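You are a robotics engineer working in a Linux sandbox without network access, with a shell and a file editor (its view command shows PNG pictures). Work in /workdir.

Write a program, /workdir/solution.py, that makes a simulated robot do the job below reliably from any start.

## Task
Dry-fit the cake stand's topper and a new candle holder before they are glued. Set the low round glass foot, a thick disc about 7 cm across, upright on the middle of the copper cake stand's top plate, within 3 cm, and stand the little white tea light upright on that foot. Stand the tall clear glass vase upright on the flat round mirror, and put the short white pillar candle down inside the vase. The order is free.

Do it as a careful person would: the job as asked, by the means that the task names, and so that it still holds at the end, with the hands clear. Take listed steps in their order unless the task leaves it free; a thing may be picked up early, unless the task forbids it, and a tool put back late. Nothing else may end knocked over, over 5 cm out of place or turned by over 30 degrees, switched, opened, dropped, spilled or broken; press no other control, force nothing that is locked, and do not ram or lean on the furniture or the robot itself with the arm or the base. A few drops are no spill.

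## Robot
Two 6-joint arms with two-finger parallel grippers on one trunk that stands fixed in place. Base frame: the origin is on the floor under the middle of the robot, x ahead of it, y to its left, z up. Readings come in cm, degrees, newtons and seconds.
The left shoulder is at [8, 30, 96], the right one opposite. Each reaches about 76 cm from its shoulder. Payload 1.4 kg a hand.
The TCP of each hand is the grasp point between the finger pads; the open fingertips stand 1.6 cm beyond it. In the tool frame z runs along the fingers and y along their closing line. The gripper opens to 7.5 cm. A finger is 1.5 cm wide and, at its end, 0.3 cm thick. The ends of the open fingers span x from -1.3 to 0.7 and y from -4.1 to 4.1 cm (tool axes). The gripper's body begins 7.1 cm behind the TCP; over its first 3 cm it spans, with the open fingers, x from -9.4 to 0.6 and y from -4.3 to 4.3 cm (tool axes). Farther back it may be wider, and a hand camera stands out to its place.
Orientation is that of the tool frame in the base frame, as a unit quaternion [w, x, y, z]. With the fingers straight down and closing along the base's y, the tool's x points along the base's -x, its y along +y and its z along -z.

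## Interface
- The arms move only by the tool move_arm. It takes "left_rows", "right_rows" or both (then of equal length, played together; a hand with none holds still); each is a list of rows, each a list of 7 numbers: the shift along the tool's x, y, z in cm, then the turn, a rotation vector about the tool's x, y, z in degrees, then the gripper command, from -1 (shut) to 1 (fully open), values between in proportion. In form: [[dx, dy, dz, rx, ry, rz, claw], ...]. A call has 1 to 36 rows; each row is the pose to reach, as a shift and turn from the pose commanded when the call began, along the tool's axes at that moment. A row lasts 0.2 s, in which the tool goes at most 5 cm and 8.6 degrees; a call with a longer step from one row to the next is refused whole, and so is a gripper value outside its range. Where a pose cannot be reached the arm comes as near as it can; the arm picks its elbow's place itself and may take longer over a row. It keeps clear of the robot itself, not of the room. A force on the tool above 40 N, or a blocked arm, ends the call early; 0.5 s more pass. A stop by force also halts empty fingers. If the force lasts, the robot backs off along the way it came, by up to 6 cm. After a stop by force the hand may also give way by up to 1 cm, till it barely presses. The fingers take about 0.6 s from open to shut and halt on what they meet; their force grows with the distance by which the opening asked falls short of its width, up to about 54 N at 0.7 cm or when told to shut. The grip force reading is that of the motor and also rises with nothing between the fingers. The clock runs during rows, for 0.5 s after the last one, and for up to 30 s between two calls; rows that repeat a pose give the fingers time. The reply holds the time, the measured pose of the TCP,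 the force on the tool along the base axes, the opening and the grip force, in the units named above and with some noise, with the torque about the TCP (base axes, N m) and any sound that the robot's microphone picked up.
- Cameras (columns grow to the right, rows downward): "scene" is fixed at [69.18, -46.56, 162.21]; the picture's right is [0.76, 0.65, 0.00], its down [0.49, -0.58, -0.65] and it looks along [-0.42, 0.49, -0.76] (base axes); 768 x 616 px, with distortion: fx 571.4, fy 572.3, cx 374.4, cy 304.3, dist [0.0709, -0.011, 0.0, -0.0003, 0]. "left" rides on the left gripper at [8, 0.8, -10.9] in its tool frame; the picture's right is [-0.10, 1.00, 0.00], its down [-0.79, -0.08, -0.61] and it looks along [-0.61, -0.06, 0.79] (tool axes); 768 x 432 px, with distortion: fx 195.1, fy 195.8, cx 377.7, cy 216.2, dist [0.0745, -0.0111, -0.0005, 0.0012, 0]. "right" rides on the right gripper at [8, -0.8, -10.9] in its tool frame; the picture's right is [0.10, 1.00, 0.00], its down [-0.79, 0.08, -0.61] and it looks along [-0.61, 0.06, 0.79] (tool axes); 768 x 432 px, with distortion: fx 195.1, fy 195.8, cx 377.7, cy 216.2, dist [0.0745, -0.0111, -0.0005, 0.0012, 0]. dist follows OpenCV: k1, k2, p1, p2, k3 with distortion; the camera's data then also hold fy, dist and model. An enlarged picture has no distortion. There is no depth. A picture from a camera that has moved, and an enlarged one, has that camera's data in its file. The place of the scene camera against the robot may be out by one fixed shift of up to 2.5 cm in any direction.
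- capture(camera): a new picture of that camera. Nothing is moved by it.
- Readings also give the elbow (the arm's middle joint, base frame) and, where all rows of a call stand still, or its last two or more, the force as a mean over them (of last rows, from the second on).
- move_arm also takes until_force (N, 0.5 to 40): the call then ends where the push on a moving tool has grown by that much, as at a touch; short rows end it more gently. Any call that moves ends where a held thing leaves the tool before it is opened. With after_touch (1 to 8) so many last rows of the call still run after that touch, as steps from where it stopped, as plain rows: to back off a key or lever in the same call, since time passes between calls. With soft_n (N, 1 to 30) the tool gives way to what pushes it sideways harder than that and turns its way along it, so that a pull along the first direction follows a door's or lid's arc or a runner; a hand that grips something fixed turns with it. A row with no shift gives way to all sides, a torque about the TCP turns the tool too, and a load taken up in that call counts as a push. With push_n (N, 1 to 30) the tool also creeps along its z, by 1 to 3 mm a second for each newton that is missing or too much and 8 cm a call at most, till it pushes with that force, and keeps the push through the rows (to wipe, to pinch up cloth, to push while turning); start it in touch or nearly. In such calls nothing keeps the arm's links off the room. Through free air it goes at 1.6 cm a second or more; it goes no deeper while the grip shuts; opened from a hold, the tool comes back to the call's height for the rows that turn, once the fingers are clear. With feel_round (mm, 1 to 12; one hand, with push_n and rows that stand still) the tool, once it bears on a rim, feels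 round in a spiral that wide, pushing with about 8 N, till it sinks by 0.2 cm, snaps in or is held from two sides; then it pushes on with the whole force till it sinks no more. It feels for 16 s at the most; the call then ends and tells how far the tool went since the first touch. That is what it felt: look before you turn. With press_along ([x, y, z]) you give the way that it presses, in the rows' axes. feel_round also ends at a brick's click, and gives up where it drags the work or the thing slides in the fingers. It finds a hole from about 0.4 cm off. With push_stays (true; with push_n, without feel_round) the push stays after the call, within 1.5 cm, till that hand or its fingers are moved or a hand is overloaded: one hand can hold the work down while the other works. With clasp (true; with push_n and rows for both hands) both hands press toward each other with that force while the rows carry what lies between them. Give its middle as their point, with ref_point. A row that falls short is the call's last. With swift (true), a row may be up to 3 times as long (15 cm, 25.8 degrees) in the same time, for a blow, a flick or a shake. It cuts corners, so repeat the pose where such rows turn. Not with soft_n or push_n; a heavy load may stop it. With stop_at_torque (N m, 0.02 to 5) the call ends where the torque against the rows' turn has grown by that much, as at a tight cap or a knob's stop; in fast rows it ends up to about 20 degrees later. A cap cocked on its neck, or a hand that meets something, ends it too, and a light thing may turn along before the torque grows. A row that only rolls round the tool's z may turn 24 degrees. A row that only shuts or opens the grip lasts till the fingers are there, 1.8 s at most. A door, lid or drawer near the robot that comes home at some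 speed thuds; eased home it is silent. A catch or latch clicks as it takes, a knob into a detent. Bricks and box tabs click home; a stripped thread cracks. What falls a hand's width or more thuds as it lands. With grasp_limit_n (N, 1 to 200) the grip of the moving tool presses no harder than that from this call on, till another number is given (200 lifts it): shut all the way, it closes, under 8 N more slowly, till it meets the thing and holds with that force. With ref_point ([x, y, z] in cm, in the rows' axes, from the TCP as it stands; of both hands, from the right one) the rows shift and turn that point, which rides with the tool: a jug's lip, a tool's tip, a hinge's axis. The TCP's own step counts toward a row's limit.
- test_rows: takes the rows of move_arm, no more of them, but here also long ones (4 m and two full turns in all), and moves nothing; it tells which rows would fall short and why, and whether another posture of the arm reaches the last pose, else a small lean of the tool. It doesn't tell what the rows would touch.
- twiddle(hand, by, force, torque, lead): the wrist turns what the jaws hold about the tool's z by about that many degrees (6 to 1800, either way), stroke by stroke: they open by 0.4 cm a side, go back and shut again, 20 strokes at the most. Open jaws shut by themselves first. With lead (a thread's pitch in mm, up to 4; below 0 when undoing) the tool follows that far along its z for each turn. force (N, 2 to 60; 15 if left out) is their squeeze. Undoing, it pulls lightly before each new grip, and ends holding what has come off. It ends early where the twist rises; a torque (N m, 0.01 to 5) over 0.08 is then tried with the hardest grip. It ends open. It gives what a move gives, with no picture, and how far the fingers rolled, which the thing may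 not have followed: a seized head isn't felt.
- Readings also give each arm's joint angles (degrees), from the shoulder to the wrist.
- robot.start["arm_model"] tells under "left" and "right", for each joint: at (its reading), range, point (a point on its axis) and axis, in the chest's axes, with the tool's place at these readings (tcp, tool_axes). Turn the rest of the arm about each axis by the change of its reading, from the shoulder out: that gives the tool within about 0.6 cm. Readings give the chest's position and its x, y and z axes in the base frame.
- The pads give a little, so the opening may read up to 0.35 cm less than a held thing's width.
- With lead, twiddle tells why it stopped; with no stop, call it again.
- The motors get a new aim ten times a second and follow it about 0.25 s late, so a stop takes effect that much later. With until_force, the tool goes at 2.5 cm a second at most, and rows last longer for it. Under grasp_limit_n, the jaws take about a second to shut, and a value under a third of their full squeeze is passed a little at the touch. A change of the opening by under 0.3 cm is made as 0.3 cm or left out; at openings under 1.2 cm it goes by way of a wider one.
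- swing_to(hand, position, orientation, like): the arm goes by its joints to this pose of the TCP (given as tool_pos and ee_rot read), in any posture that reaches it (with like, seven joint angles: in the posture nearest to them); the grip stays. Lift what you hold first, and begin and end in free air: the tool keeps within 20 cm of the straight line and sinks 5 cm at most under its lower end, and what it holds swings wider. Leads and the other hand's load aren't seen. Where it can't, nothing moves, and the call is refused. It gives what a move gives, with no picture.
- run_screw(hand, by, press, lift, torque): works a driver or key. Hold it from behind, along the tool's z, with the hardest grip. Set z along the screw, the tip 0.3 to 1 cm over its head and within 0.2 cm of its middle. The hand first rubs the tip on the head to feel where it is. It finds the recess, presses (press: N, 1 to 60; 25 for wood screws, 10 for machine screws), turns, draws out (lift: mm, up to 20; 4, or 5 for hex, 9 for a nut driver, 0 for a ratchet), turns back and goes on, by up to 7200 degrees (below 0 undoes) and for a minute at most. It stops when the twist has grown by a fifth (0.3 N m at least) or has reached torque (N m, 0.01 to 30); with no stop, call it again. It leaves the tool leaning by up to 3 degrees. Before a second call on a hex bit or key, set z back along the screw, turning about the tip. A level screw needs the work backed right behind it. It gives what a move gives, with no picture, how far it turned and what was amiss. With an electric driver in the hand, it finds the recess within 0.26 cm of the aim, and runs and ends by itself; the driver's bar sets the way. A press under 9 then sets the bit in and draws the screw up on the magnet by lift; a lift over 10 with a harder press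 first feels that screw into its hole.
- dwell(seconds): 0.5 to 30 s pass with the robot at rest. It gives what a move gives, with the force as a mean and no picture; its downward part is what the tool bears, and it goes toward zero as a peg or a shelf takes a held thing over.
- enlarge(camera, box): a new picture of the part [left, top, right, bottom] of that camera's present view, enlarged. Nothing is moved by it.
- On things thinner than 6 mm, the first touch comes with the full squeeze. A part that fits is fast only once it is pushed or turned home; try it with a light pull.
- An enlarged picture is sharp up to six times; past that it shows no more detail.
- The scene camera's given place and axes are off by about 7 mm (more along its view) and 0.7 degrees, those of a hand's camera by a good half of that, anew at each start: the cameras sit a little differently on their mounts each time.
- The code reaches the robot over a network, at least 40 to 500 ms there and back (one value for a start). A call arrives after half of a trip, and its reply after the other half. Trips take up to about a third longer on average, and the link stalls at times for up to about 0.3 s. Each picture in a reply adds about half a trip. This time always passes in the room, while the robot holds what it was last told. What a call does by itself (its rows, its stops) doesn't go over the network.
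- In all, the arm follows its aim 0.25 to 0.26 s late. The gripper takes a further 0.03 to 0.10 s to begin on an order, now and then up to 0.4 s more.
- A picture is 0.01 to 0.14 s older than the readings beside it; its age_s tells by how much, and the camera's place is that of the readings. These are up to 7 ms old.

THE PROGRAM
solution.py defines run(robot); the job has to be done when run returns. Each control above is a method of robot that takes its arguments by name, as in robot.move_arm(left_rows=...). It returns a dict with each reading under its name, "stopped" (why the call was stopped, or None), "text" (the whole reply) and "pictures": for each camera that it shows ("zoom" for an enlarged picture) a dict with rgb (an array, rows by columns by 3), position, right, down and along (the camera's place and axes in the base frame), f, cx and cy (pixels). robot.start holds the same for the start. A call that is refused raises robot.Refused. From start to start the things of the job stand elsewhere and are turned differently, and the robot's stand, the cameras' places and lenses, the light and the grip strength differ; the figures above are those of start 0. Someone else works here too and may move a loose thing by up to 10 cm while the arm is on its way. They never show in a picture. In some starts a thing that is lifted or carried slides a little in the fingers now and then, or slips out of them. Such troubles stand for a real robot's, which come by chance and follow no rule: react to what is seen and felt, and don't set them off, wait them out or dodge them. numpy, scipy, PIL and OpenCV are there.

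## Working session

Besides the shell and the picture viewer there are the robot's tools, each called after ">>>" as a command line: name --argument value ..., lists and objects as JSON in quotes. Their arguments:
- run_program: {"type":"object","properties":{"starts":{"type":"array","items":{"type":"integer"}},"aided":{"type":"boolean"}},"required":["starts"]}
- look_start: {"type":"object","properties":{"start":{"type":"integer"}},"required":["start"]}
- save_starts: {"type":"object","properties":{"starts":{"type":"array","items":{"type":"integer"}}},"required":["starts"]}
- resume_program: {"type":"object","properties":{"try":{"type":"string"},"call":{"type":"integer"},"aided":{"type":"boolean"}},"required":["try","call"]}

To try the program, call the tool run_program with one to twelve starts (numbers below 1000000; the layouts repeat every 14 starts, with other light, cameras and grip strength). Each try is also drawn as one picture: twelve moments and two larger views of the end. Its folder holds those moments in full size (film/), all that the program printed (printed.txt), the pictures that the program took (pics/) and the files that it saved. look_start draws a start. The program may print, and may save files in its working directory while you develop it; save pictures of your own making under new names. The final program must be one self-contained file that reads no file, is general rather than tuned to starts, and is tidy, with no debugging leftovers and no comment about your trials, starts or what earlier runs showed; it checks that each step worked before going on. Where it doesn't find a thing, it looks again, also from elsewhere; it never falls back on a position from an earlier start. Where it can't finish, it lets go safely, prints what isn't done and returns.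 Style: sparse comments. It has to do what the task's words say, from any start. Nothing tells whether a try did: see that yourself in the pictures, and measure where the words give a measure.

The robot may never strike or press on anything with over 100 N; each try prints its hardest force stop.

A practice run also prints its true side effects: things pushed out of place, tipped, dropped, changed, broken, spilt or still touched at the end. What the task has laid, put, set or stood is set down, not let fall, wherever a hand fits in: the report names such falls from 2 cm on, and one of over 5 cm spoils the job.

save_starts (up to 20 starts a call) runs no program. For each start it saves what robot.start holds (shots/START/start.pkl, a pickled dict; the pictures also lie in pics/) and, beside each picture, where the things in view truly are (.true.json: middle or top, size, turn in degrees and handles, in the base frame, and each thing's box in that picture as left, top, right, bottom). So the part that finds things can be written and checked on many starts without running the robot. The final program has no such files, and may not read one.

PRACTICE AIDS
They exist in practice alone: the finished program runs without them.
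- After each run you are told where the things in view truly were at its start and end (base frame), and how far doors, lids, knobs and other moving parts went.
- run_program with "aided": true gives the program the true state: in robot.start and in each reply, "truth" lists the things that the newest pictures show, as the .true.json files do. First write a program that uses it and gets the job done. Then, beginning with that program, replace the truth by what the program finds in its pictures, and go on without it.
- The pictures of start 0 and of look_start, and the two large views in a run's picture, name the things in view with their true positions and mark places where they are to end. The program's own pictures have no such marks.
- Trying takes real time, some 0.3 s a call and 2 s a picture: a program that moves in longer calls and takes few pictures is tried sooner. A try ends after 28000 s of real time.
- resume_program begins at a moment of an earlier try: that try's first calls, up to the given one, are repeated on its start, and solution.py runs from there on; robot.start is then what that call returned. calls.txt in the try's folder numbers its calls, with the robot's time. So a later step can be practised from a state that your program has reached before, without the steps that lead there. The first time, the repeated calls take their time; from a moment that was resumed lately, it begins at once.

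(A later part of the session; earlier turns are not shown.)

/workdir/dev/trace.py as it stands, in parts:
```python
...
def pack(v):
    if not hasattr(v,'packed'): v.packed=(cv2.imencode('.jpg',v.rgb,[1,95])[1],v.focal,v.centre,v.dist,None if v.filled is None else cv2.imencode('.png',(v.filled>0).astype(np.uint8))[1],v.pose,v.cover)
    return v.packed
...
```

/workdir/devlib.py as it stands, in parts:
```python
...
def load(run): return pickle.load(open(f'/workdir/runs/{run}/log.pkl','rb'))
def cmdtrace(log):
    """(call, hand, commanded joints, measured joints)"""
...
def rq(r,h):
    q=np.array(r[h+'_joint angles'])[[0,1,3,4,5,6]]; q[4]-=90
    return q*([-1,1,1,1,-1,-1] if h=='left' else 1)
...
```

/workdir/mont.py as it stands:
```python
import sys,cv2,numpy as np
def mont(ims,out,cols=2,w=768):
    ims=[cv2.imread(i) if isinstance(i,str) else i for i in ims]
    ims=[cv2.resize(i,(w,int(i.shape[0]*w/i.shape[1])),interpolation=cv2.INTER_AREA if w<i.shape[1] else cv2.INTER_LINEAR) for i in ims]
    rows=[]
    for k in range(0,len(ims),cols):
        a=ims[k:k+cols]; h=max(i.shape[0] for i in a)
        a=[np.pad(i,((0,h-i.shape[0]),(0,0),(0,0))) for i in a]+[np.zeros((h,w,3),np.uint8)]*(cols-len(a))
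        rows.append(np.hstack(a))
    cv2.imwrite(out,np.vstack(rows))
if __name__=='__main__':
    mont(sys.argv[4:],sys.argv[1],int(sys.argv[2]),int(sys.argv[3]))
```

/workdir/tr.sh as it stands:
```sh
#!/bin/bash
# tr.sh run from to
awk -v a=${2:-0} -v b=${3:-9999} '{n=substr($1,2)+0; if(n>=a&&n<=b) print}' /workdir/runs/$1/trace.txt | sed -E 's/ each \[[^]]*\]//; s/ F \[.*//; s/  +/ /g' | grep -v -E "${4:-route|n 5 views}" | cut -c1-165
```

```bash
cd /workdir && cat m/j_job.py build.py devlib.py dev/rec.py
```

```text
from i_eyes import *
# ---------------------------------------------------------------- the job

def above(pose, height):
    return shift(height * Z) @ pose


def holds(arm, thing):
    least, most = GRIPS[thing.name].width
    return least < arm.read("grip_width") < most and arm.read("grip_force") > 5


def check_grip(arm, thing):
    if not holds(arm, thing):
        raise Trouble(f"the fingers do not hold the {thing.name}")


class Job:
    def __init__(self, robot):
        self.room = Room()
        self.arms = [Arm(robot, hand, self.room) for hand in HANDS]
        self.eyes = Eyes(robot, self.room, self.arms)
        self.troubles = (Trouble, robot.Refused)
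        self.origin = None

    def inspect(self, arm, thing):
        """Looks at a thing, the load and the tall things around; gives a shift of the aim, or None if any was moved."""
        room, eyes = self.room, self.eyes
        wide = eyes.hand_view(arm)
        if arm.load:
            arm.load.pose = arm.pose @ arm.hold
        close = eyes.close_views(arm, wide, thing, arm.load or thing)
        if arm.load:
            measure_hold(arm, close)
        seen = eyes.locate(thing, close)
        loose = [other for other in (room.vase, room.candle)
                 if other not in (thing, arm.load) and other in room.undone() and not other.missing]
        if not seen and thing.place[2] < TABLE + 2:
            wide, loose = enlarged(arm.robot, arm.hand, wide, thing.box(11), 2), [thing, *loose]
        if loose and eyes.notice_moves(loose, [wide, eyes.scene_view()]):
            return None
        if not (seen or arm.load):
            raise Trouble(f"the {thing.name} is not where it was")
        return shift(aim_error(thing, close[0], arm.sure))

    def take(self, move):
        """Picks a thing up; tells whether it did, or has found that things were moved."""
        arm, thing, grip = move.arm, move.thing, GRIPS[move.thing.name]
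        arm.set_fingers(grip.opening)
        arm.travel(above(thing.pose @ move.grasp, grip.rise))
        arm.settle(above(thing.pose @ move.grasp, grip.rise), 0.5)
        nudge = self.inspect(arm, thing)
        if nudge is None:
            return False
        goal = nudge @ thing.pose @ move.grasp
        arm.glide(above(goal, grip.rise - 1.2))
        arm.settle(above(goal, grip.rise - 1.2))
        arm.glide(above(goal, -grip.press))
        if norm((arm.pose - goal)[:3, 3]) > 1.2:
            raise Trouble(f"the fingers did not get round the {thing.name}")
        if not grip.press:
            arm.settle(goal, tries=2)
        hold = inv(arm.pose) @ nudge @ thing.pose
        arm.set_fingers(0, grip.force)
        check_grip(arm, thing)
        hold[1, 3] = inv(move.grasp)[1, 3]
        arm.load, arm.hold, self.origin = thing, hold, thing.pose
        lifted = above(arm.pose, 3)
        arm.glide(lifted)
        arm.settle(lifted, 0.5)
        check_grip(arm, thing)
        return True

    def bring(self, arm, support):
        """Carries the load over the support; gives the pose that sets it down and the height of the hand above that."""
        for _ in range(4):
            cost, grasp = best_release(arm, arm.load, support, inv(arm.hold))
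            if cost == np.inf:
                break
            arm.travel(above(*release_poses(support, grasp)))
            arm.settle(above(*release_poses(support, grasp)), 0.5)
            check_grip(arm, arm.load)
            before = arm.hold
            nudge = self.inspect(arm, support)
            if nudge is not None:
                goal, rise = release_poses(support, grasp @ before @ inv(arm.hold))
                return nudge @ goal, rise
        raise Trouble(f"the {arm.load.name} cannot be brought to the {support.name}")

    def lower(self, arm, goal, rise):
        """Lowers the load in stages, and comes up again if it is held up on the way."""
        arm.glide(above(goal, rise - 1.2))
        arm.settle(above(goal, rise - 1.2))
        for height in sorted({max(0.2, rise - 2 * HOVER), 0.2}, reverse=True):
            arm.glide(above(goal, height))
            if arm.pose[2, 3] > goal[2, 3] + height + 1.8:
                arm.glide(above(goal, rise))
                raise Trouble(f"the {arm.load.name} does not go down")
        check_grip(arm, arm.load)

    def set_down(self, arm, goal):
        """Hands the load's weight to what is under it, lets go and lifts the hand."""
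        arm.lag = np.zeros(6)
        arm.glide(above(goal, -0.5))
        self.let_go(arm, min(GRIPS[arm.load.name].opening, arm.read("grip_width") + 3))

    def let_go(self, arm, *openings):
        thing, pose = arm.load, arm.pose
        thing.pose = shift((pose @ arm.hold)[:3, 3])
        for opening in openings:
            arm.set_fingers(opening)
        arm.load, arm.lag = None, np.zeros(6)
        arm.glide(above(pose, GRIPS[thing.name].rise))

    def carry_out(self, move):
        arm, thing, support = move.arm, move.thing, self.room.goals[move.thing]
        for other in self.arms:
            if other is not arm:
                other.park()
        if not self.take(move):
            return
        goal, rise = self.bring(arm, support)
        self.lower(arm, goal, rise)
        if support.mouth:
            self.let_go(arm, arm.read("grip_width") + 0.85, 4.8)
        else:
            self.set_down(arm, goal)
        thing.pose[2, 3] = support.top[2]
        self.check_placed(thing, self.eyes.close_views(arm, self.eyes.hand_view(arm), thing))

    def check_placed(self, thing, views):
        support = self.room.goals[thing]
        if not (self.eyes.locate(thing, views) and thing.stands_on(support)):
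            raise Trouble(f"the {thing.name} is not seen on the {support.name}")

    def put_back(self, arm):
        grip = GRIPS[arm.load.name]
        goals = self.origin @ HEADINGS @ inv(arm.hold)
        goal = goals[stance_costs(arm, goals, grip.rise, grip.opening, [arm.load], arm.load).argmin()]
        arm.travel(above(goal, grip.rise))
        arm.settle(above(goal, grip.rise), 0.5)
        self.set_down(arm, goal)

    def recover(self, arm):
        """Brings an arm to rest; a load that it still holds goes back to where it stood."""
        if arm.load and holds(arm, arm.load):
            self.put_back(arm)
        elif arm.load:
            arm.load.pose, arm.load.missing, arm.load = None, True, None
        elif arm.opening == 0:
            arm.set_fingers(min(OPEN, arm.read("grip_width") + 2))
        if arm.gaps(arm.joints).min() < 3:
            arm.glide(above(arm.pose, 4))
        arm.park()
        arm.set_fingers(OPEN)

    def take_stock(self):
        for arm in self.arms:
            self.recover(arm)
        views = self.eyes.look_around()
        for thing in self.room.needed:
            if (thing.missing or not self.eyes.locate(thing, views)) and not self.eyes.search(thing, views):
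                thing.missing = not (thing is self.room.foot and thing.stands_on(self.room.stand))

    def confirm(self):
        """Looks at the finished work with both hands clear of it."""
        for arm in self.arms:
            arm.park()
        for thing in (self.room.vase, self.room.candle, self.room.light):
            self.check_placed(thing, [self.eyes.scene_view(thing.box(2.5), 1)])

    def work(self):
        self.eyes.survey()
        doubt = False
        for _ in range(10):
            move = None
            try:
                if doubt:
                    self.take_stock()
                if not self.room.undone():
                    if not doubt:
                        self.confirm()
                    break
                doubt = False
                move = next_move(self.arms, self.room)
                if not (move and move.arm):
                    print("stuck")
                    break
                self.carry_out(move)
            except self.troubles as trouble:
                print(trouble)
                doubt = True
                if move:
                    move.thing.mishaps += 1
        for arm in self.arms:
            self.recover(arm)
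        for thing in self.room.undone():
            print(f"not done: the {thing.name} is not seen on the {self.room.goals[thing].name}")


def run(robot):
    Job(robot).work()
import sys,re,glob
def build(extra=()):
    out=[]
    for f in sorted(glob.glob('/workdir/m/[a-z]_*.py'))+list(extra):
        s=re.sub(r'^from [a-z]_\w+ import \*\n','',open(f).read(),flags=re.M)
        out.append(s.strip('\n'))
    return '\n\n\n'.join(out)+'\n'
if __name__=='__main__': open('/workdir/solution.py','w').write(build(sys.argv[1:]))
import sys, json, glob, pickle
sys.path.insert(0,'/workdir/m')
import numpy as np
np.set_printoptions(linewidth=200,suppress=True,precision=2)
def layout(i):
    d={}
    for f in glob.glob(f'/workdir/shots/{i}/pics/*.true.json'):
        j=json.load(open(f)); j=j if isinstance(j,list) else j.get('things',j)
        for x in j: d[x['name']]=np.array(x.get('centre',x.get('top')))
    return d
class Stub:
    def __init__(s,i): s.start=pickle.load(open(f'/workdir/shots/{i}/start.pkl','rb'))
def load(run): return pickle.load(open(f'/workdir/runs/{run}/log.pkl','rb'))
def cmdtrace(log):
    """(call, hand, commanded joints, measured joints)"""
    from b_kin import solve_joints, shift, turn, Rotation
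    def rd(r,h):
        T=shift(r[h+'_tool_pos']); T[:3,:3]=Rotation.from_quat(np.roll(r[h+'_ee_rot'],-1)).as_matrix(); return T
    aim={h:rd(log[0][2],h) for h in ('left','right')}; out=[]
    for i,(n,kw,r) in enumerate(log):
        for h,b in (('left',np.array([6,30,96])),('right',np.array([6,-30,96]))):
            if h+'_rows' in kw:
                w=np.array(kw[h+'_rows'][-1]); aim[h]=aim[h]@shift(w[:3])@turn(np.radians(w[3:6]))
                out.append((i,h,np.degrees(solve_joints(b,aim[h])),np.degrees(solve_joints(b,rd(r,h))),aim[h][:3,3].copy(),r))
                if r['stopped']: aim[h]=rd(r,h)
    return out
def rq(r,h):
    q=np.array(r[h+'_joint angles'])[[0,1,3,4,5,6]]; q[4]-=90
    return q*([-1,1,1,1,-1,-1] if h=='left' else 1)
def mkview(v,pose,cover=()):
    from d_view import View
    return View({'rgb':v[0],'f':v[1][0],'cx':v[2][0],'cy':v[2][1]},pose,cover,small(v[3]) if len(v)>3 else 1)
class Start:
    def __init__(s,log): s.start=log[0][2]
NAMES=dict(stand="cake stand's top plate",mirror='round mirror',foot='glass foot',light='tea light',vase='glass vase',candle='short pillar candle')
SIZE=dict(stand=(10.2,23),mirror=(6.4,.3),foot=(3.6,2.5),light=(1.9,3.6),vase=(4.1,18),candle=(2.9,9.4))
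def cached(n):
    c=pickle.load(open(f'/workdir/cache/{n}.pkl','rb'))
    c['views']=[mkview(*c['scene'])]+[mkview(*s) for s in c['shots']]
    c['hv']={k:mkview(*v[0]) for k,v in c['hover'].items()}
    c['T']={k:np.r_[c['truth'][v][:2],76] for k,v in NAMES.items()}
    for k in OTHERS: c['T'][k]=other(n,k)
    return c
def crop(v,p,name,size=300,lines=(),gain=1,pad=1.5):
    import cv2
    from a_geom import grid
    r,h=SIZE[name]; P=v.project(p+grid([-1,1],[-1,1],[0,1]).reshape(-1,3)*[r+pad,r+pad,h]); m=(P.min(0)+P.max(0))/2; s=size/min(3000,(P.max(0)-P.min(0)).max())
    M=np.c_[np.eye(2)*s,size/2-m*s]; im=cv2.warpAffine(v.rgb[...,::-1],M,(size,size),flags=cv2.INTER_CUBIC)
    if gain!=1:
        med=np.median(im.reshape(-1,3),0); im=np.clip((im-med)*gain+150,0,255).astype(np.uint8)
    for L in lines:
        for q in v.project(L)*s+M[:,2]: cv2.circle(im,tuple(np.clip(q*16,-1e5,1e5).astype(int)),12,(0,200,0),-1,cv2.LINE_AA,4)
    return im
def things():
    from c_room import Thing
    return dict(stand=Thing('cake stand',[(4.4,0,21),(10.2,9.5,11.4),(8.1,21,22.9)],[(-.3,[(7.9,22.9)]),(-.3,[(9.7,11.2)])],21.6),
     mirror=Thing('round mirror',[(6.35,0,.3)],[(1,[(6.35,.3)])],.3),
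     foot=Thing('glass foot',[(3.6,0,1.7),(2.2,1.7,2.45)],[(1,[(3.6,.25),(2.95,1.8),(2.1,2.5)]),(0,[(3.62,.06)])],2.45),
     light=Thing('tea light',[(1.9,0,1.7),(.5,1.7,3.6)],[(.5,[(1.9,.2),(1.9,1.8)]),(1,[(1.9,1.8)]),(.5,[(1.6,1.8)])]),
     vase=Thing('glass vase',[(4.1,0,18)],[(1,[(4.1,.1),(4.1,18)]),(.5,[(3.7,.7)]),(0,[(4,18)])],.9),
     candle=Thing('short pillar candle',[(2.9,0,9.4)],[(1,[(2.9,.2),(2.9,9.1)]),(1,[(2.88,9.1)]),(.5,[(1.95,8.7)])]),
     short=Thing('short holder',[(4.4,0,19.7)],[(-1,[(3.95,19.6)]),(.5,[(4.25,8.9),(4.25,19.5)])]),
     tall=Thing('tall holder',[(4.4,0,23.7)],[(-1,[(3.95,23.6)]),(.5,[(4.25,12.9),(4.25,23.5)])]),
     spool=Thing('spool',[(4.8,0,5.9)],[(-.5,[(4.7,5.8)]),(-.5,[(1.25,5.8)]),(.5,[(4.75,.1)])]))
def gauged(n,p):
    x=pickle.load(open('/workdir/cache/gauge.pkl','rb'))[n]
    return np.r_[(p[:2]-[45,0])@np.array([[1,x[2]],[-x[2],1]])+[45,0]+x[:2],76]
OTHERS=dict(short='short candle holder',tall='tall candle holder',spool='ribbon spool')
SIZE.update(short=(4.3,19.6),tall=(4.3,23.6),spool=(4.7,5.8))
def other(n,name):
    L=layout(n); L0=layout(0)
    return np.r_[(L0[OTHERS[name]]-L0['round mirror']+L['round mirror'])[:2],76]
def unpack(p):
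    import cv2
    from d_view import View
    rgb=cv2.imdecode(p[0],1); return View({'rgb':rgb,'f':p[1][0],'fy':p[1][1],'cx':p[2][0],'cy':p[2][1],'dist':p[3]},p[5],p[6],1 if p[4] is None else small(p[4] if p[4].dtype==bool else cv2.imdecode(p[4],0)))
def overlay(v,thing,pose,size=400,pad=1.5,gain=1,show=True):
    import cv2
    from h_find import strokes,grid,apply
    r=thing.radius+pad; P=v.project(apply(pose,grid([-r,r],[-r,r],[0,thing.height]).reshape(-1,3))).clip(0,v.size); m=(P.min(0)+P.max(0))/2; s=size/max(10,(P.max(0)-P.min(0)).max())
    M=np.c_[np.eye(2)*s,size/2-m*s]; im=cv2.warpAffine(v.rgb[...,::-1],M,(size,size),flags=cv2.INTER_CUBIC)
    if gain!=1:
        med=np.median(im.reshape(-1,3),0); im=np.clip((im-med)*gain+150,0,255).astype(np.uint8)
    if show:
        L=strokes(thing.outline,pose[None],v.eye,12)[0][0]
        for q,ok in zip(v.project(L)*s+M[:,2],v.shows(L)): cv2.circle(im,tuple(np.clip(q*16,-1e5,1e5).astype(int)),16,(0,200,0) if ok else (0,0,255),-1,cv2.LINE_AA,4)
    return im

def small(m):
    import cv2
    return 1 if m is None else cv2.erode(cv2.resize(m.astype(np.float32),(320,240)),None)>0.5
import pickle, time, traceback
np.set_printoptions(linewidth=200, suppress=True, precision=2)
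class Recorder:
    def __init__(s, robot):
        s.robot = robot; s.start = robot.start; s.Refused = robot.Refused; s.log = [('start', {}, robot.start)]; s.notes = []
    def __getattr__(s, name):
        def call(**kw):
            r = getattr(s.robot, name)(**kw); s.log.append((name, kw, {a:b for a,b in r.items() if a!='pictures'})); return r
        return call
    def note(s, tag, **kw): s.notes.append((len(s.log) - 1, tag, kw))
    def truth(s, n):
        for _, _, r in s.log[::-1]:
            for x in r.get('truth', []):
                if x['name'] == n: return np.array(x.get('centre', x.get('top')))
    def save(s): pickle.dump((s.log, s.notes), open('log.pkl', 'wb'))
```

```bash
cd /workdir && sed -i 's/None if v.filled is None else/None if np.isscalar(v.filled) else/' dev/trace.py && ./tr.sh 024_start7 0 9999 'route|n 5 views|glide|settle|tie|aim|fingers' | tail -70; echo; cat runs/024_start7/printed.txt
```

```text
[40] sight cake stand n 75 views 5 fit 0.25 [45.6 27.97 76. ] true [45.4 27.4 76. ] None
[80] sight cake stand n 75 views 9 fit 0.22 [45.73 28.5 76. ] true [45.4 27.4 76. ] None
[80] sight candle holder n 75 views 9 fit 0.42 [71.66 35.82 76. ] true None None
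[80] sight candle holder n 75 views 9 fit 0.24 [72.23 44.98 76. ] true None None
[80] sight ribbon spool n 75 views 9 fit 0.38 [77.85 29.06 76. ] true None None
[80] sight cake stand n 75 views 9 fit 0.22 [45.73 28.5 76. ] true [45.4 27.4 76. ] None
[80] sight mirror n 75 views 9 fit 0.75 [49.83 0.72 76. ] true [49.5 0. 76. ] None
[80] sight vase n 75 views 9 fit 0.34 [ 53.27 -18.1 76. ] true [ 52.9 -18.8 76. ] 0
[80] sight pillar candle n 75 views 9 fit 0.51 [70.22 1.14 76. ] true [69.9 0.4 76. ] 0
[80] sight glass foot n 75 views 9 fit 0.31 [63.62 19.96 76. ] true [63.4 19.2 75.98] 0
[80] sight tea light n 75 views 9 fit 0.41 [33.09 -0.96 76. ] true [32.7 -1.6 76. ] 0
[80] MOVE vase right cost 0.1 pitch 25 head 10
[87] sight vase n 16 views 2 fit 0.29 [ 53.17 -18.12 76. ] true [ 52.9 -18.8 76. ] 0
[94] sight pillar candle n 15 views 2 fit 0.50 [70.26 1.07 76. ] true [69.9 0.4 76. ] 0
[105] hold vase [-0.45 0.61 0.25] [0.35 0.16] at [49.41 0.95 79.09] tilt 2.7 true [49.4 -0.2 79. ] 3 w 0.58
[105] sight mirror n 16 views 2 fit 0.79 [49.83 0.7 76. ] true [49.5 0. 76. ] None
[112] sight pillar candle n 15 views 2 fit 0.52 [70.26 1.07 76. ] true [69.9 0.4 76. ] 0
[119] LETGO vase off [-0.5 -0.4 -0. ] tilt 1
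[123] sight vase n 16 views 2 fit 0.27 [49.17 0.26 76.3 ] true [48.9 -0.5 76.3] 0
[123] MOVE glass foot left cost 8.8 pitch 35 head 40
[130] sight glass foot n 16 views 2 fit 0.37 [63.43 19.95 76. ] true [63.4 19.2 75.98] 0
[137] sight pillar candle n 15 views 2 fit 0.49 [70.26 1.07 76. ] true [69.9 0.4 76. ] 0
[152] hold glass foot [ 0.31 -0.05 -0.13] [0.38 0.45] at [ 45.95 28.46 101.43] tilt 0.6 true [ 45.8 27.8 101.48] 1 w 7.04
[152] sight cake stand n 16 views 2 fit 0.21 [45.44 28.07 76. ] true [45.4 27.4 76. ] None
[159] sight pillar candle n 15 views 2 fit 0.45 [70.27 1.07 76. ] true [69.9 0.4 76. ] 0
[164] LETGO glass foot off [0.1 0. 0.08] tilt 0
[168] sight glass foot n 16 views 2 fit 0.51 [45.68 28.11 97.6 ] true [45.5 27.4 97.68] 0
[168] MOVE tea light left cost 0.1 pitch 20 head -50
[174] sight tea light n 16 views 2 fit 0.39 [33.02 -0.99 76. ] true [32.7 -1.6 76. ] 0
[181] sight pillar candle n 15 views 2 fit 0.44 [70.27 1.07 76. ] true [69.9 0.4 76. ] 0
[191] hold tea light [ 0.1 -0.11 -1.48] [0.16 0.29] at [ 45.88 27.51 101.29] tilt 0.8 true [ 46. 26.7 102.8] 1 w 3.6
[191] sight glass foot n 16 views 2 fit 0.39 [45.45 28.25 97.6 ] true [45.5 27.4 97.68] 0
[198] sight pillar candle n 15 views 2 fit 0.49 [70.26 1.07 76. ] true [69.9 0.4 76. ] 0
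[204] LETGO tea light off [0.1 0.2 0.77] tilt 2
[208] sight tea light n 16 views 2 fit 0.53 [ 45.79 28.59 100.05] true [ 45.8 27.8 100.1] 0
[208] MOVE pillar candle left cost 5.1 pitch 55 head -30
[215] sight pillar candle n 16 views 2 fit 0.45 [70.27 1.09 76. ] true [69.9 0.4 76. ] 0
[279] sight cake stand n 16 views 9 fit 0.21 [45.49 28. 76. ] true [45.4 27.4 76. ] None
[279] sight mirror n 16 views 9 fit 0.76 [49.86 0.75 76. ] true [49.5 0. 76. ] None
[279] sight vase n 16 views 9 fit 0.26 [49.25 0.31 76.3 ] true [48.9 -0.5 76.3] 0
[279] sight pillar candle n 16 views 9 fit 0.50 [70.24 1.14 76. ] true [69.9 0.4 76. ] 0
[279] sight glass foot n 16 views 9 fit 0.30 [45.62 28.13 97.6 ] true [45.6 27.4 97.68] 0
[279] sight tea light n 16 views 9 fit 0.26 [ 46.01 28.76 100.05] true [ 45.8 27.8 100.1] 0
[279] sight tea light n 75 views 9 fit 0.25 [ 45.92 28.51 100.05] true [ 45.8 27.8 100.1] 0
[279] MOVE pillar candle left cost 5.8 pitch 55 head -30
[286] sight pillar candle n 16 views 2 fit 0.44 [70.28 1.08 76. ] true [69.9 0.4 76. ] 0
[295] TROUBLE the left arm was stopped | stopped in row 7 (left hand): the held thing left the tool; the commanded pose is now the measured one 329.1 ('pillar candle
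[355] sight cake stand n 16 views 9 fit 0.20 [45.51 27.99 76. ] true [45.4 27.4 76. ] None
[355] sight mirror n 16 views 9 fit 0.76 [49.85 0.73 76. ] true [49.5 0. 76. ] None
[355] sight vase n 16 views 9 fit 0.25 [49.23 0.28 76.3 ] true [48.9 -0.5 76.3] 0
[355] sight pillar candle n 75 views 9 fit 0.51 [69.96 1.14 76. ] true [69.6 0.4 76. ] 0
[355] sight glass foot n 16 views 9 fit 0.31 [45.62 28.11 97.6 ] true [45.6 27.4 97.68] 0
[355] sight tea light n 75 views 9 fit 0.27 [ 45.86 28.57 100.05] true [ 45.8 27.8 100.1] 0
[355] MOVE pillar candle left cost 6.9 pitch 55 head -30
[362] sight pillar candle n 16 views 2 fit 0.44 [69.97 1.1 76. ] true [69.6 0.4 76. ] 0
[378] hold pillar candle [ 0.44 -0.39 -0.1 ] [0.34 0.46] at [49.37 0.04 97.27] tilt 1.6 true [49.1 -0.6 97.3] 1 w 5.35
[378] sight vase n 16 views 2 fit 0.19 [49.04 0.25 76.3 ] true [48.9 -0.5 76.3] 0
[385] LETGO pillar candle off [-0.4 0.1 9.5] tilt 2
[389] sight pillar candle n 16 views 2 fit 0.35 [49.25 0.05 77.2 ] true [49.1 -0.7 77.2] 0
[389] MOVE none None
cpu 87 rss 682

the fingers did not get round the pillar candle
the left arm was stopped
stuck
not done: the tea light is not seen on the glass foot
```

```bash
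cd /workdir && ./tr.sh 024_start9 0 9999 'xxx' | tail -30; echo; cat runs/024_start9/printed.txt | tail; ls runs/024_start9 runs/024_start9/film
```

```text
[51] route left gaps 7.3 6.6 9.3
[58] route left gaps 9.1 9.1 10.5
[65] route left gaps 10.5 10.5 10.6
[72] route left gaps 10.6 4.7 11.2
[80] tie 190 [-0.01 -0.05 -0.03]
[80] tie 152 [-0.06 0.08 -0.06]
[80] tie 202 [-0.01 0.13 -0. ]
[80] tie 99 [-0.03 0.18 -0.18]
[80] tie 115 [0.61 0.12 0.62]
[80] tie 163 [ 0.59 -0.26 0.42]
[80] tie 179 [ 0.24 -0.31 0.3 ]
[80] tie 192 [ 0.37 -0.28 0.05]
[80] sight cake stand n 75 views 9 fit 0.22 [36.41 17.24 76. ] true [35.4 17. 76. ] None
[80] sight candle holder n 75 views 9 fit 0.42 [61.97 24.71 76. ] true None None
[80] sight candle holder n 75 views 9 fit 0.34 [62.64 33.7 76. ] true None None
[80] sight ribbon spool n 75 views 9 fit 0.41 [68.09 17.94 76. ] true None None
[80] sight cake stand n 75 views 9 fit 0.22 [36.41 17.24 76. ] true [35.4 17. 76. ] None
[80] sight mirror n 75 views 9 fit 0.69 [ 39.88 -10.21 76. ] true [ 38.9 -10.6 76. ] None
[80] sight vase n 75 views 9 fit 0.34 [ 53.3 -30.12 76. ] true [ 52.5 -30.5 76. ] 0
[80] sight pillar candle n 75 views 9 fit 0.54 [51.59 2.28 76. ] true [50.6 2. 76. ] 0
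[80] sight glass foot n 75 views 9 fit 0.35 [54.39 12.24 76. ] true [53.5 11.9 75.98] 0
[80] sight tea light n 75 views 9 fit 0.40 [33.36 -3.51 76. ] true [32.3 -3.9 76. ] 0
[80] MOVE glass foot left cost 5.0 pitch 20 head 40
[80] route right gaps 11.2 11.2 11.2
[82] fingers (7.5,) 7.49 0.1 moved [-0.09 -0.04 -0.09] 
[82] route left gaps 11.2 1.8 1.8
[89] settle err [-35.18 33.93 40.97] rot 73.6
[90] tie 0 [0. 0. 0.]
[92] sight glass foot n 16 views 2 fit 0.47 [54.49 12.16 76. ] true [53.5 11.9 75.98] 0
cpu 40 rss 669

  File "solution.py", line 1225, in new
    pre=getattr(after,'pre',lambda *a,**k:None)(*a,**k); r=old(*a,**k); after(r,pre,*a,**k); return r
                                                                        ~~~~~^^^^^^^^^^^^^^
  File "solution.py", line 1229, in a_sight
    if n<50 and n!=15: REC.note('sight',thing=thing.name,views=[pack(v) for v in views],place=r[1],n=n,truth=tru(thing),fit=r[0])
                                                                ~~~~^^^
  File "solution.py", line 1220, in pack
    if not hasattr(v,'packed'): v.packed=(cv2.imencode('.jpg',v.rgb,[1,95])[1],v.focal,v.centre,v.dist,None if v.filled is None else cv2.imencode('.png',(v.filled>0).astype(np.uint8))[1],v.pose,v.cover)
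                                                                                                                                                         ^^^^^^^^^^^^^^^^^^^
AttributeError: 'bool' object has no attribute 'astype'
runs/024_start9:
calls.txt
film
film.png
log.pkl
pics
printed.txt
solution.py
trace.txt

runs/024_start9/film:
00_0s.png
01_12s.png
02_20s.png
03_26s.png
04_33s.png
05_45s.png
06_52s.png
07_59s.png
08_90s.png
09_104s.png
10_110s.png
11_110s.png
```

```bash
cd /workdir && cat > /tmp/a.py <<'E'
from devlib import *
log,notes=load('024_start9')
for i,h,c,m,p,r in cmdtrace(log):
    if i>=72: print(i,h,'cmd',c,'meas',m,'rq',rq(r,h),p,r[h+'_tool_pos'],r['stopped'],len(log[i][1][h+'_rows']))
for i in range(82,90): print(i,log[i][2]['text'][:600].replace('\n',' | '))
E
python3 /tmp/a.py 2>&1 || PYTHONPATH=. python3 /tmp/a.py
```

```text
73 left cmd [50.16 -8.46 91.26 77.18 -0.13  0.16] meas [50.07 -8.01 90.59 77.16 -0.05  0.18] rq [50.1 -8.1 90.7 77.  -0.   0.2] [ 22.47  49.81 107.05] [22.69, 49.98, 107.19] None 26
81 right cmd [-49.52  -8.7   92.05  78.62   1.48  -1.03] meas [-49.5   -8.14  91.12  78.63   1.32  -0.64] rq [-49.5  -8.2  91.1  78.6   1.3  -0.5] [ 21.77 -49.27 106.69] [22.07, -49.48, 106.9] None 1
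82 left cmd [50.16 -8.46 91.26 77.18 -0.13  0.16] meas [50.17 -8.25 91.01 77.   -0.    0.32] rq [50.2 -8.2 90.9 77.1 -0.   0.2] [ 22.47  49.81 107.05] [22.6, 49.94, 107.1] None 2
83 left cmd [-19.74   3.85  43.8   82.84  -9.85 -55.8 ] meas [ 49.24 -28.9   52.34  86.81  27.94  -9.18] rq [ 50.2 -28.9  52.4  87.   28.9  -8.8] [ 38.5   17.55 125.55] [20.46, 33.9, 132.37] None 21
84 left cmd [-21.52  58.41  53.73  60.69 -15.6  -63.61] meas [ 44.36 -29.08  53.8   85.92  23.53 -10.65] rq [ 45.3 -29.   53.7  86.1  24.5 -10.2] [53.28 12.08 81.62] [20.69, 34.04, 131.92] None 20
85 left cmd [-65.4   37.62 145.59  44.45   2.99 -72.93] meas [ 36.32 -32.77  59.27  84.21  16.84 -12.14] rq [ 37.1 -32.7  59.1  84.4  17.6 -11.9] [ 3.18 23.99 77.04] [20.1, 33.29, 130.63] None 19
86 left cmd [-84.35  29.05 168.    37.43  10.9  -76.94] meas [ 77.04 -42.35  95.8   61.46  44.27  10.04] rq [ 77.3 -42.4  95.8  61.5  44.5  10.2] [-1.89 35.1  81.39] [20.47, 43.6, 122.63] None 18
87 left cmd [-119.96  -11.8   168.06   23.22  -78.65 -117.29] meas [ 87.91 -55.03 141.32 -81.56  36.72 -82.24] rq [ 88.  -55.1 141.3 -81.5  36.7 -82.3] [12.41 10.03 87.33] [19.66, 36.02, 136.72] None 32
88 left cmd [-119.9   -62.02  168.     65.25   -5.68 -102.6 ] meas [ 91.89 -54.33 141.31 -81.1   38.67 -84.84] rq [ 91.8 -54.3 141.3 -81.1  38.6 -84.8] [-0.54 23.9  83.47] [19.57, 37.36, 136.19] None 22
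89 left cmd [-119.73  -65.85  168.01   87.62   46.5   -91.94] meas [101.56 -56.85 124.02  16.01  72.18 -10.4 ] rq [101.5 -56.8 124.   16.1  72.2 -10.4] [-7.4  36.95 92.05] [19.27, 45.29, 122.57] None 21
82 time: 90.7 | left_tool_pos: [22.6, 49.94, 107.1] | left_ee_rot: [0.159, -0.415, 0.893, 0.075] | left_wrist_force: [1.3, 0.8, 1.2] | left_mean force: [1.45, 0.69, 1.25] | left_ft_torque: [0.01, -0.01, 0.02] | left_grip_width: 7.49 | left_grip_force: 0.1 | left_joint angles: [-50.2, -8.2, 0.0, 90.9, 77.1, 90.0, -0.2] | left_elbow: [4.9, 28.59, 122.09] | right_tool_pos: [22.04, -49.5, 106.9] | right_ee_rot: [0.14, 0.41, 0.898, -0.078] | right_wrist_force: [0.6, -1.0, 2.1] | right_mean force: [1.18, -1.25, 1.56] | right_ft_torque: [0.02, -0.07, -0.02] | right_grip_width: 7.49 | right_grip_force: 0.0 | right_joint angles: [-49.6, -
83 time: 93.9 | left_tool_pos: [20.46, 33.9, 132.37] | left_ee_rot: [0.589, -0.268, 0.762, 0.004] | left_wrist_force: [1.3, -0.2, -6.3] | left_ft_torque: [0.0, -0.03, 0.08] | left_grip_width: 7.49 | left_grip_force: 0.0 | left_joint angles: [-50.2, -28.9, 0.0, 52.4, 87.0, 61.1, 8.8] | left_elbow: [-0.93, 21.7, 119.09] | left hand out of reach, approached as far as the arm can: row 11 (row 11: joint 4 at its end (1 is at the shoulder); short by 0.7 cm and 1.0 degrees) | right_tool_pos: [22.04, -49.49, 106.89] | right_ee_rot: [0.14, 0.41, 0.898, -0.078] | right_wrist_force: [0.3, -1.6, 2.4] | right_ft_torque: [-0.03, -0.05,
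84 time: 94.6 | left_tool_pos: [20.69, 34.04, 131.92] | left_ee_rot: [0.582, -0.269, 0.768, 0.001] | left_wrist_force: [-0.5, 1.5, 2.8] | left_ft_torque: [0.03, 0.07, -0.05] | left_grip_width: 7.49 | left_grip_force: 0.0 | left_joint angles: [-45.3, -29.0, 0.0, 53.7, 86.1, 65.5, 10.2] | left_elbow: [-1.61, 22.31, 119.1] | left hand out of reach, approached as far as the arm can: row 1 (row 1: the arm can't take that pose from this posture; short by 3.1 cm and 3.0 degrees) | right_tool_pos: [22.04, -49.5, 106.89] | right_ee_rot: [0.14, 0.41, 0.898, -0.078] | right_wrist_force: [1.2, -0.9, 1.5] | right_ft_torque: [0.0, -0.0
85 time: 95.8 | left_tool_pos: [20.1, 33.29, 130.63] | left_ee_rot: [0.575, -0.258, 0.776, 0.0] | left_wrist_force: [-0.6, -0.2, 2.9] | left_ft_torque: [-0.02, 0.09, -0.1] | left_grip_width: 7.49 | left_grip_force: 0.2 | left_joint angles: [-37.1, -32.7, 0.0, 59.1, 84.4, 72.4, 11.9] | left_elbow: [-3.8, 22.6, 118.18] | left hand out of reach, approached as far as the arm can: row 2 (row 2: joint 4 at its end (1 is at the shoulder); short by 1.0 cm and 1.0 degrees) | right_tool_pos: [22.03, -49.49, 106.88] | right_ee_rot: [0.14, 0.41, 0.898, -0.078] | right_wrist_force: [0.2, -1.8, 1.2] | right_ft_torque: [0.0, -0.04, -0.0
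86 time: 100.0 | left_tool_pos: [20.47, 43.6, 122.63] | left_ee_rot: [0.58, -0.262, 0.763, 0.113] | left_wrist_force: [-2.3, 1.1, 3.0] | left_ft_torque: [-0.02, 0.04, -0.04] | left_grip_width: 7.49 | left_grip_force: 0.2 | left_joint angles: [-77.3, -42.4, 0.0, 95.8, 61.5, 45.5, -10.2] | left_elbow: [2.49, 14.61, 115.5] | right_tool_pos: [22.02, -49.48, 106.87] | right_ee_rot: [0.14, 0.41, 0.898, -0.078] | right_wrist_force: [0.8, -0.7, 1.3] | right_ft_torque: [-0.05, -0.05, -0.02] | right_grip_width: 7.49 | right_grip_force: 0.1 | right_joint angles: [-49.6, -8.2, 0.0, 91.2, 78.6, 91.3, -0.7] | right_elbow: [4.9, -28.7, 122.11
87 time: 103.9 | left_tool_pos: [19.66, 36.02, 136.72] | left_ee_rot: [0.948, -0.012, 0.317, 0.034] | left_wrist_force: [4.1, -4.2, -0.5] | left_ft_torque: [-0.78, 0.07, -0.01] | left_grip_width: 7.49 | left_grip_force: 0.1 | left_joint angles: [-88.0, -55.1, 0.0, 141.3, -81.5, 53.3, 82.3] | left_elbow: [5.3, 10.4, 111.1] | left hand out of reach, approached as far as the arm can: row 17 (row 17: joint 4 at its end (1 is at the shoulder); short by 1.6 cm and 5.0 degrees) | right_tool_pos: [22.02, -49.48, 106.86] | right_ee_rot: [0.139, 0.41, 0.898, -0.078] | right_wrist_force: [0.7, -1.8, 1.9] | right_ft_torque: [0.02, -0
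88 time: 105.1 | left_tool_pos: [19.57, 37.36, 136.19] | left_ee_rot: [0.942, -0.039, 0.332, 0.041] | left_wrist_force: [8.2, -4.1, 0.9] | left_ft_torque: [-0.89, -0.07, 0.05] | left_grip_width: 7.49 | left_grip_force: 0.0 | left_joint angles: [-91.8, -54.3, 0.0, 141.3, -81.1, 51.4, 84.8] | left_elbow: [6.59, 10.61, 111.39] | left hand out of reach, approached as far as the arm can: row 3 (row 3: joint 4 at its end (1 is at the shoulder); short by 1.0 cm and 5.0 degrees) | right_tool_pos: [22.02, -49.47, 106.86] | right_ee_rot: [0.139, 0.41, 0.898, -0.078] | right_wrist_force: [0.5, -1.1, 1.5] | right_ft_torque: [0.02, -0
89 time: 109.8 | left_tool_pos: [19.27, 45.29, 122.57] | left_ee_rot: [0.702, -0.198, 0.665, 0.158] | left_wrist_force: [0.8, 0.0, -3.0] | left_ft_torque: [0.01, -0.01, 0.08] | left_grip_width: 7.49 | left_grip_force: 0.0 | left_joint angles: [-101.5, -56.8, 0.0, 124.0, 16.1, 17.8, 10.4] | left_elbow: [9.99, 10.32, 110.5] | right_tool_pos: [22.01, -49.45, 106.86] | right_ee_rot: [0.139, 0.41, 0.898, -0.078] | right_wrist_force: [1.2, -1.4, 0.5] | right_ft_torque: [0.0, -0.02, -0.03] | right_grip_width: 7.49 | right_grip_force: 0.2 | right_joint angles: [-49.6, -8.2, 0.0, 91.2, 78.7, 91.3, -0.7] | right_elbow: [4.9, -28.59, 122.
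```

View /workdir/runs/024_start9/film.png

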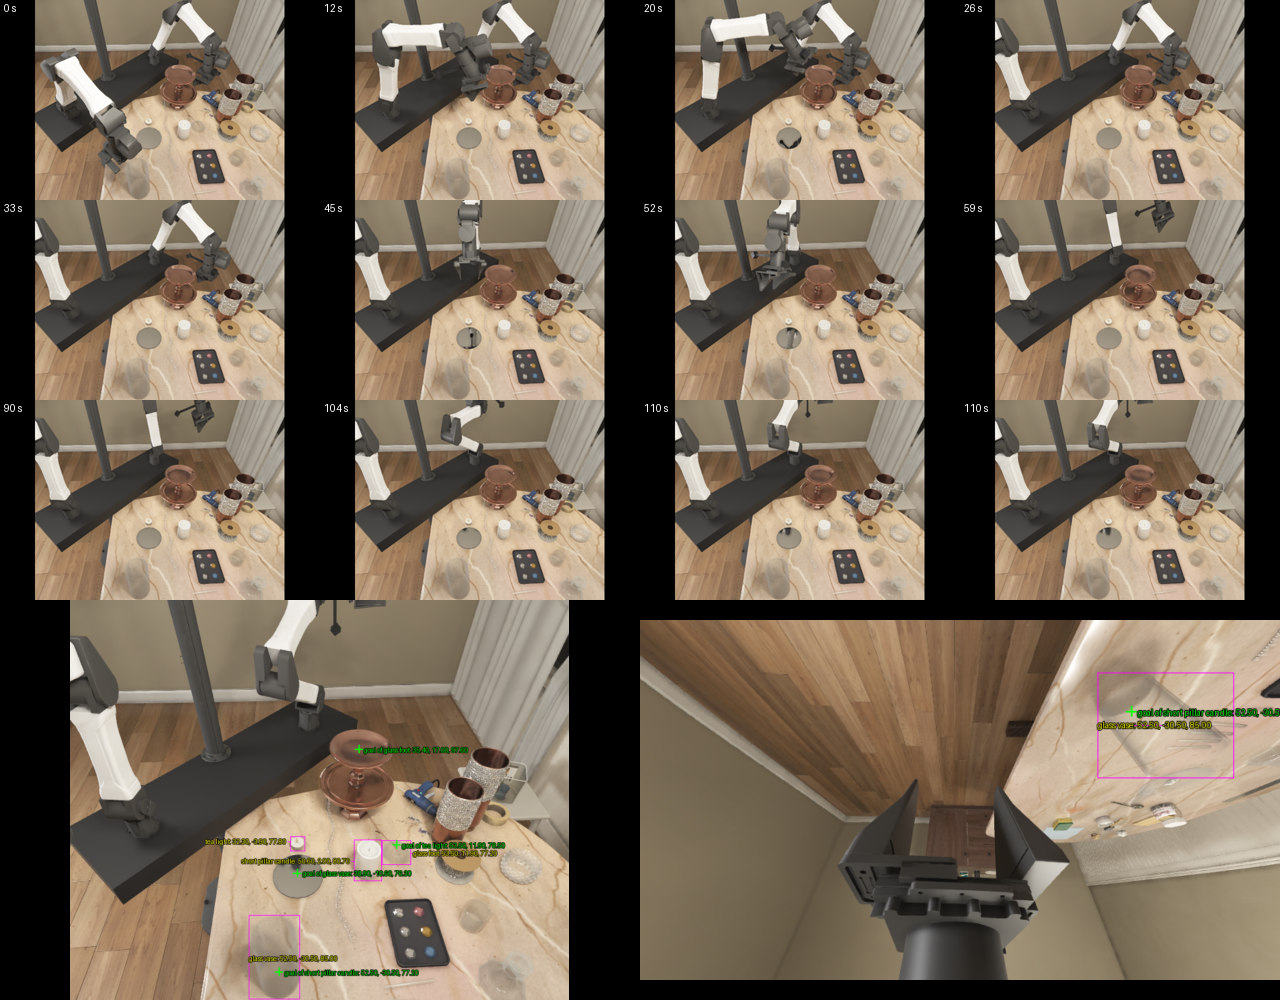

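```bash
cd /workdir && cat > /tmp/a.py <<'E'
from devlib import *
import glob,re
log,notes=load('024_start9')
for i in (83,84,85):
    print(i,[ (k,v) for k,v in log[i][2].items() if not k.startswith(('left_','right_','truth','text','chest'))])
    print([l for l in log[i][2]['text'].split('\n') if not re.match(r'(left|right)_|chest|time',l)])
for run in sorted(glob.glob('runs/02[2-4]*')):
    try: log,_=pickle.load(open(run+'/log.pkl','rb'))
    except Exception as e: print(run,e); continue
    for i,(n,k,r) in enumerate(log):
        for l in r.get('text','').split('\n'):
            if 'reach' in l or 'short' in l and 'candle' not in l: print(run,i,len(k.get('left_rows',k.get('right_rows',[]))),l[:250])
E
PYTHONPATH=. python3 /tmp/a.py
```

```text
83 [('stopped', None), ('time', 93.9), ('left hand out of reach, approached as far as the arm can', 'row 11 (row 11: joint 4 at its end (1 is at the shoulder); short by 0.7 cm and 1.0 degrees)'), ("left joints allow a turn about the tool's z of", [0.0, 0.0])]
['left hand out of reach, approached as far as the arm can: row 11 (row 11: joint 4 at its end (1 is at the shoulder); short by 0.7 cm and 1.0 degrees)', "left joints allow a turn about the tool's z of: [0.0, 0.0]"]
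84 [('stopped', None), ('time', 94.6), ('left hand out of reach, approached as far as the arm can', "row 1 (row 1: the arm can't take that pose from this posture; short by 3.1 cm and 3.0 degrees)"), ("left joints allow a turn about the tool's z of", [0.0, 0.0])]
["left hand out of reach, approached as far as the arm can: row 1 (row 1: the arm can't take that pose from this posture; short by 3.1 cm and 3.0 degrees)", "left joints allow a turn about the tool's z of: [0.0, 0.0]"]
85 [('stopped', None), ('time', 95.8), ('left hand out of reach, approached as far as the arm can', 'row 2 (row 2: joint 4 at its end (1 is at the shoulder); short by 1.0 cm and 1.0 degrees)'), ("left joints allow a turn about the tool's z of", [0.0, 0.0])]
['left hand out of reach, approached as far as the arm can: row 2 (row 2: joint 4 at its end (1 is at the shoulder); short by 1.0 cm and 1.0 degrees)', "left joints allow a turn about the tool's z of: [0.0, 0.0]"]
runs/022_start0 [Errno 2] No such file or directory: 'runs/022_start0/log.pkl'
runs/024_start9 83 21 left hand out of reach, approached as far as the arm can: row 11 (row 11: joint 4 at its end (1 is at the shoulder); short by 0.7 cm and 1.0 degrees)
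runs/024_start9 84 20 left hand out of reach, approached as far as the arm can: row 1 (row 1: the arm can't take that pose from this posture; short by 3.1 cm and 3.0 degrees)
runs/024_start9 85 19 left hand out of reach, approached as far as the arm can: row 2 (row 2: joint 4 at its end (1 is at the shoulder); short by 1.0 cm and 1.0 degrees)
runs/024_start9 87 32 left hand out of reach, approached as far as the arm can: row 17 (row 17: joint 4 at its end (1 is at the shoulder); short by 1.6 cm and 5.0 degrees)
runs/024_start9 88 22 left hand out of reach, approached as far as the arm can: row 3 (row 3: joint 4 at its end (1 is at the shoulder); short by 1.0 cm and 5.0 degrees)
```

```bash
cd /workdir && ./tr.sh 024_start7 174 225 'n 5 views' ; ./tr.sh 024_start7 279 300 'n 5 views|sight'; cat t3.py; python3 t3.py 024_start7:191 
```

```text
[174] sight tea light n 16 views 2 fit 0.39 [33.02 -0.99 76. ] true [32.7 -1.6 76. ] 0
[181] sight pillar candle n 15 views 2 fit 0.44 [70.27 1.07 76. ] true [69.9 0.4 76. ] 0
[181] aim tea light True [ 0.08 -0.06 -0. ]
[182] glide err [0.1 0.04 0.17] z 81.4
[182] settle err [0.1 0.04 0.17] rot 0.4
[183] glide err [0.04 0.07 0.14] z 78.1
[183] settle err [0.04 0.07 0.14] rot 0.3
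[184] fingers (0, 20) 3.6 15.9 moved [-0.24 0.07 -0.24] 
[185] glide err [-0.16 0.09 -0.33] z 81.0
[185] settle err [-0.16 0.09 -0.33] rot 0.5
[185] route left gaps 2.4 2.4 2.8
[187] settle err [-0.03 0.04 -0.14] rot 0.2
[188] tie 71 [ 0.1 -0.49 0.07]
[191] hold tea light [ 0.1 -0.11 -1.48] [0.16 0.29] at [ 45.88 27.51 101.29] tilt 0.8 true [ 46. 26.7 102.8] 1 w 3.6
[191] sight glass foot n 16 views 2 fit 0.39 [45.45 28.25 97.6 ] true [45.5 27.4 97.68] 0
[198] sight pillar candle n 15 views 2 fit 0.49 [70.26 1.07 76. ] true [69.9 0.4 76. ] 0
[198] aim glass foot True [0. 0.03 0. ]
[199] glide err [ 0.18 -0.01 -0.2 ] z 105.4
[200] settle err [-0.05 -0.03 -0.08] rot 0.1
[201] glide err [-0.15 0.04 0.03] z 104.0
[202] glide err [-0. 0.02 -0.05] z 103.3
[203] fingers (5.8,) 5.8 0.0 moved [-0.02 -0.09 -0.03] 
[204] glide err [ 0.03 0.11 -0.04] z 107.7
[204] LETGO tea light off [0.1 0.2 0.77] tilt 2
[205] tie 74 [ 0.09 0.02 -0.1 ]
[208] sight tea light n 16 views 2 fit 0.53 [ 45.79 28.59 100.05] true [ 45.8 27.8 100.1] 0
[208] MOVE pillar candle left cost 5.1 pitch 55 head -30
[209] fingers (7.5,) 7.5 0.1 moved [-0.02 -0.07 0.01] 
[209] route left gaps 3.9 2.2 2.2
[211] settle err [ 0.01 -0.01 0.38] rot 0.2
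[212] tie 50 [-0.04 -0.16 -0.18]
[215] sight pillar candle n 16 views 2 fit 0.45 [70.27 1.09 76. ] true [69.9 0.4 76. ] 0
[215] aim pillar candle True [-0.4 0.36 -0. ]
[216] glide err [-0.09 -0.04 -0.35] z 87.5
[217] settle err [-0.08 0.04 -0.17] rot 0.2
[218] glide err [ 0.15 -0.15 1.24] z 84.5
[218] TROUBLE the fingers did not get round the pillar candle | None 237.1 ('pillar candle', [69.9, 0.4, 80.7], 0)
[219] fingers (7.5,) 7.46 0.1 moved [-0.15 0.05 -0.11] 
[220] glide err [0.15 0.07 0.49] z 89.7
[220] route left gaps 3.7 3.2 11.2
[222] fingers (7.5,) 7.5 0.1 moved [-0.02 -0. -0.01] 
[222] route right gaps 11.2 11.1 11.1
[224] tie 268 [-0.14 0.21 0.12]
[279] MOVE pillar candle left cost 5.8 pitch 55 head -30
[280] fingers (7.5,) 7.5 0.0 moved [-0.04 -0.01 -0.02] 
[280] route left gaps 11.2 2.2 2.2
[282] settle err [-0.27 -0.08 -0.35] rot 1.0
[283] tie 53 [-0.03 -0.09 -0.25]
[286] aim pillar candle True [-0.34 0.35 -0. ]
[287] glide err [-0.5 -0.18 -0.41] z 87.5
[289] settle err [-0.1 0.15 0. ] rot 0.2
[290] glide err [-0.09 0.11 0.35] z 84.5
[292] settle err [ 0.15 -0.03 -0.07] rot 0.6
[293] fingers (0, 200) 5.39 56.6 moved [ 0.02 -0.01 0.16] 
[294] glide err [-0.82 0.4 -2.56] z 87.6
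[295] TROUBLE the left arm was stopped | stopped in row 7 (left hand): the held thing left the tool; the commanded pose is now the measured one 329.1 ('pillar candle
[296] fingers (7.5,) 7.46 0.0 moved [-0.22 0.17 -0.1 ] 
[296] route left gaps 5.1 5.1 11.2
[298] fingers (7.5,) 7.5 0.0 moved [ 0.05 -0.05 0. ] 
[298] route right gaps 11.2 11.1 11.1
[300] tie 266 [-0.18 0.21 0.14]
from devlib import *
from i_eyes import *
from mont import mont
room=Room(); by={t.name:t for t in room.things}; ims=[]
for spec in sys.argv[1:]:
  run,call,*rest=spec.split(':'); log,notes=load(run)
  for i,t,k in notes:
    if t=='sight' and i==int(call) and (not rest or rest[0] in k['thing']):
        for v in k['views'][:3]:
            im=overlay(unpack(v),by[k['thing']],shift(k['place']),360,2.5,1.2); cv2.putText(im,f'{run[4:]} {i}',(5,20),0,.6,(255,0,0),2); ims.append(im)
mont(ims,'v/a.png',5,360)
```

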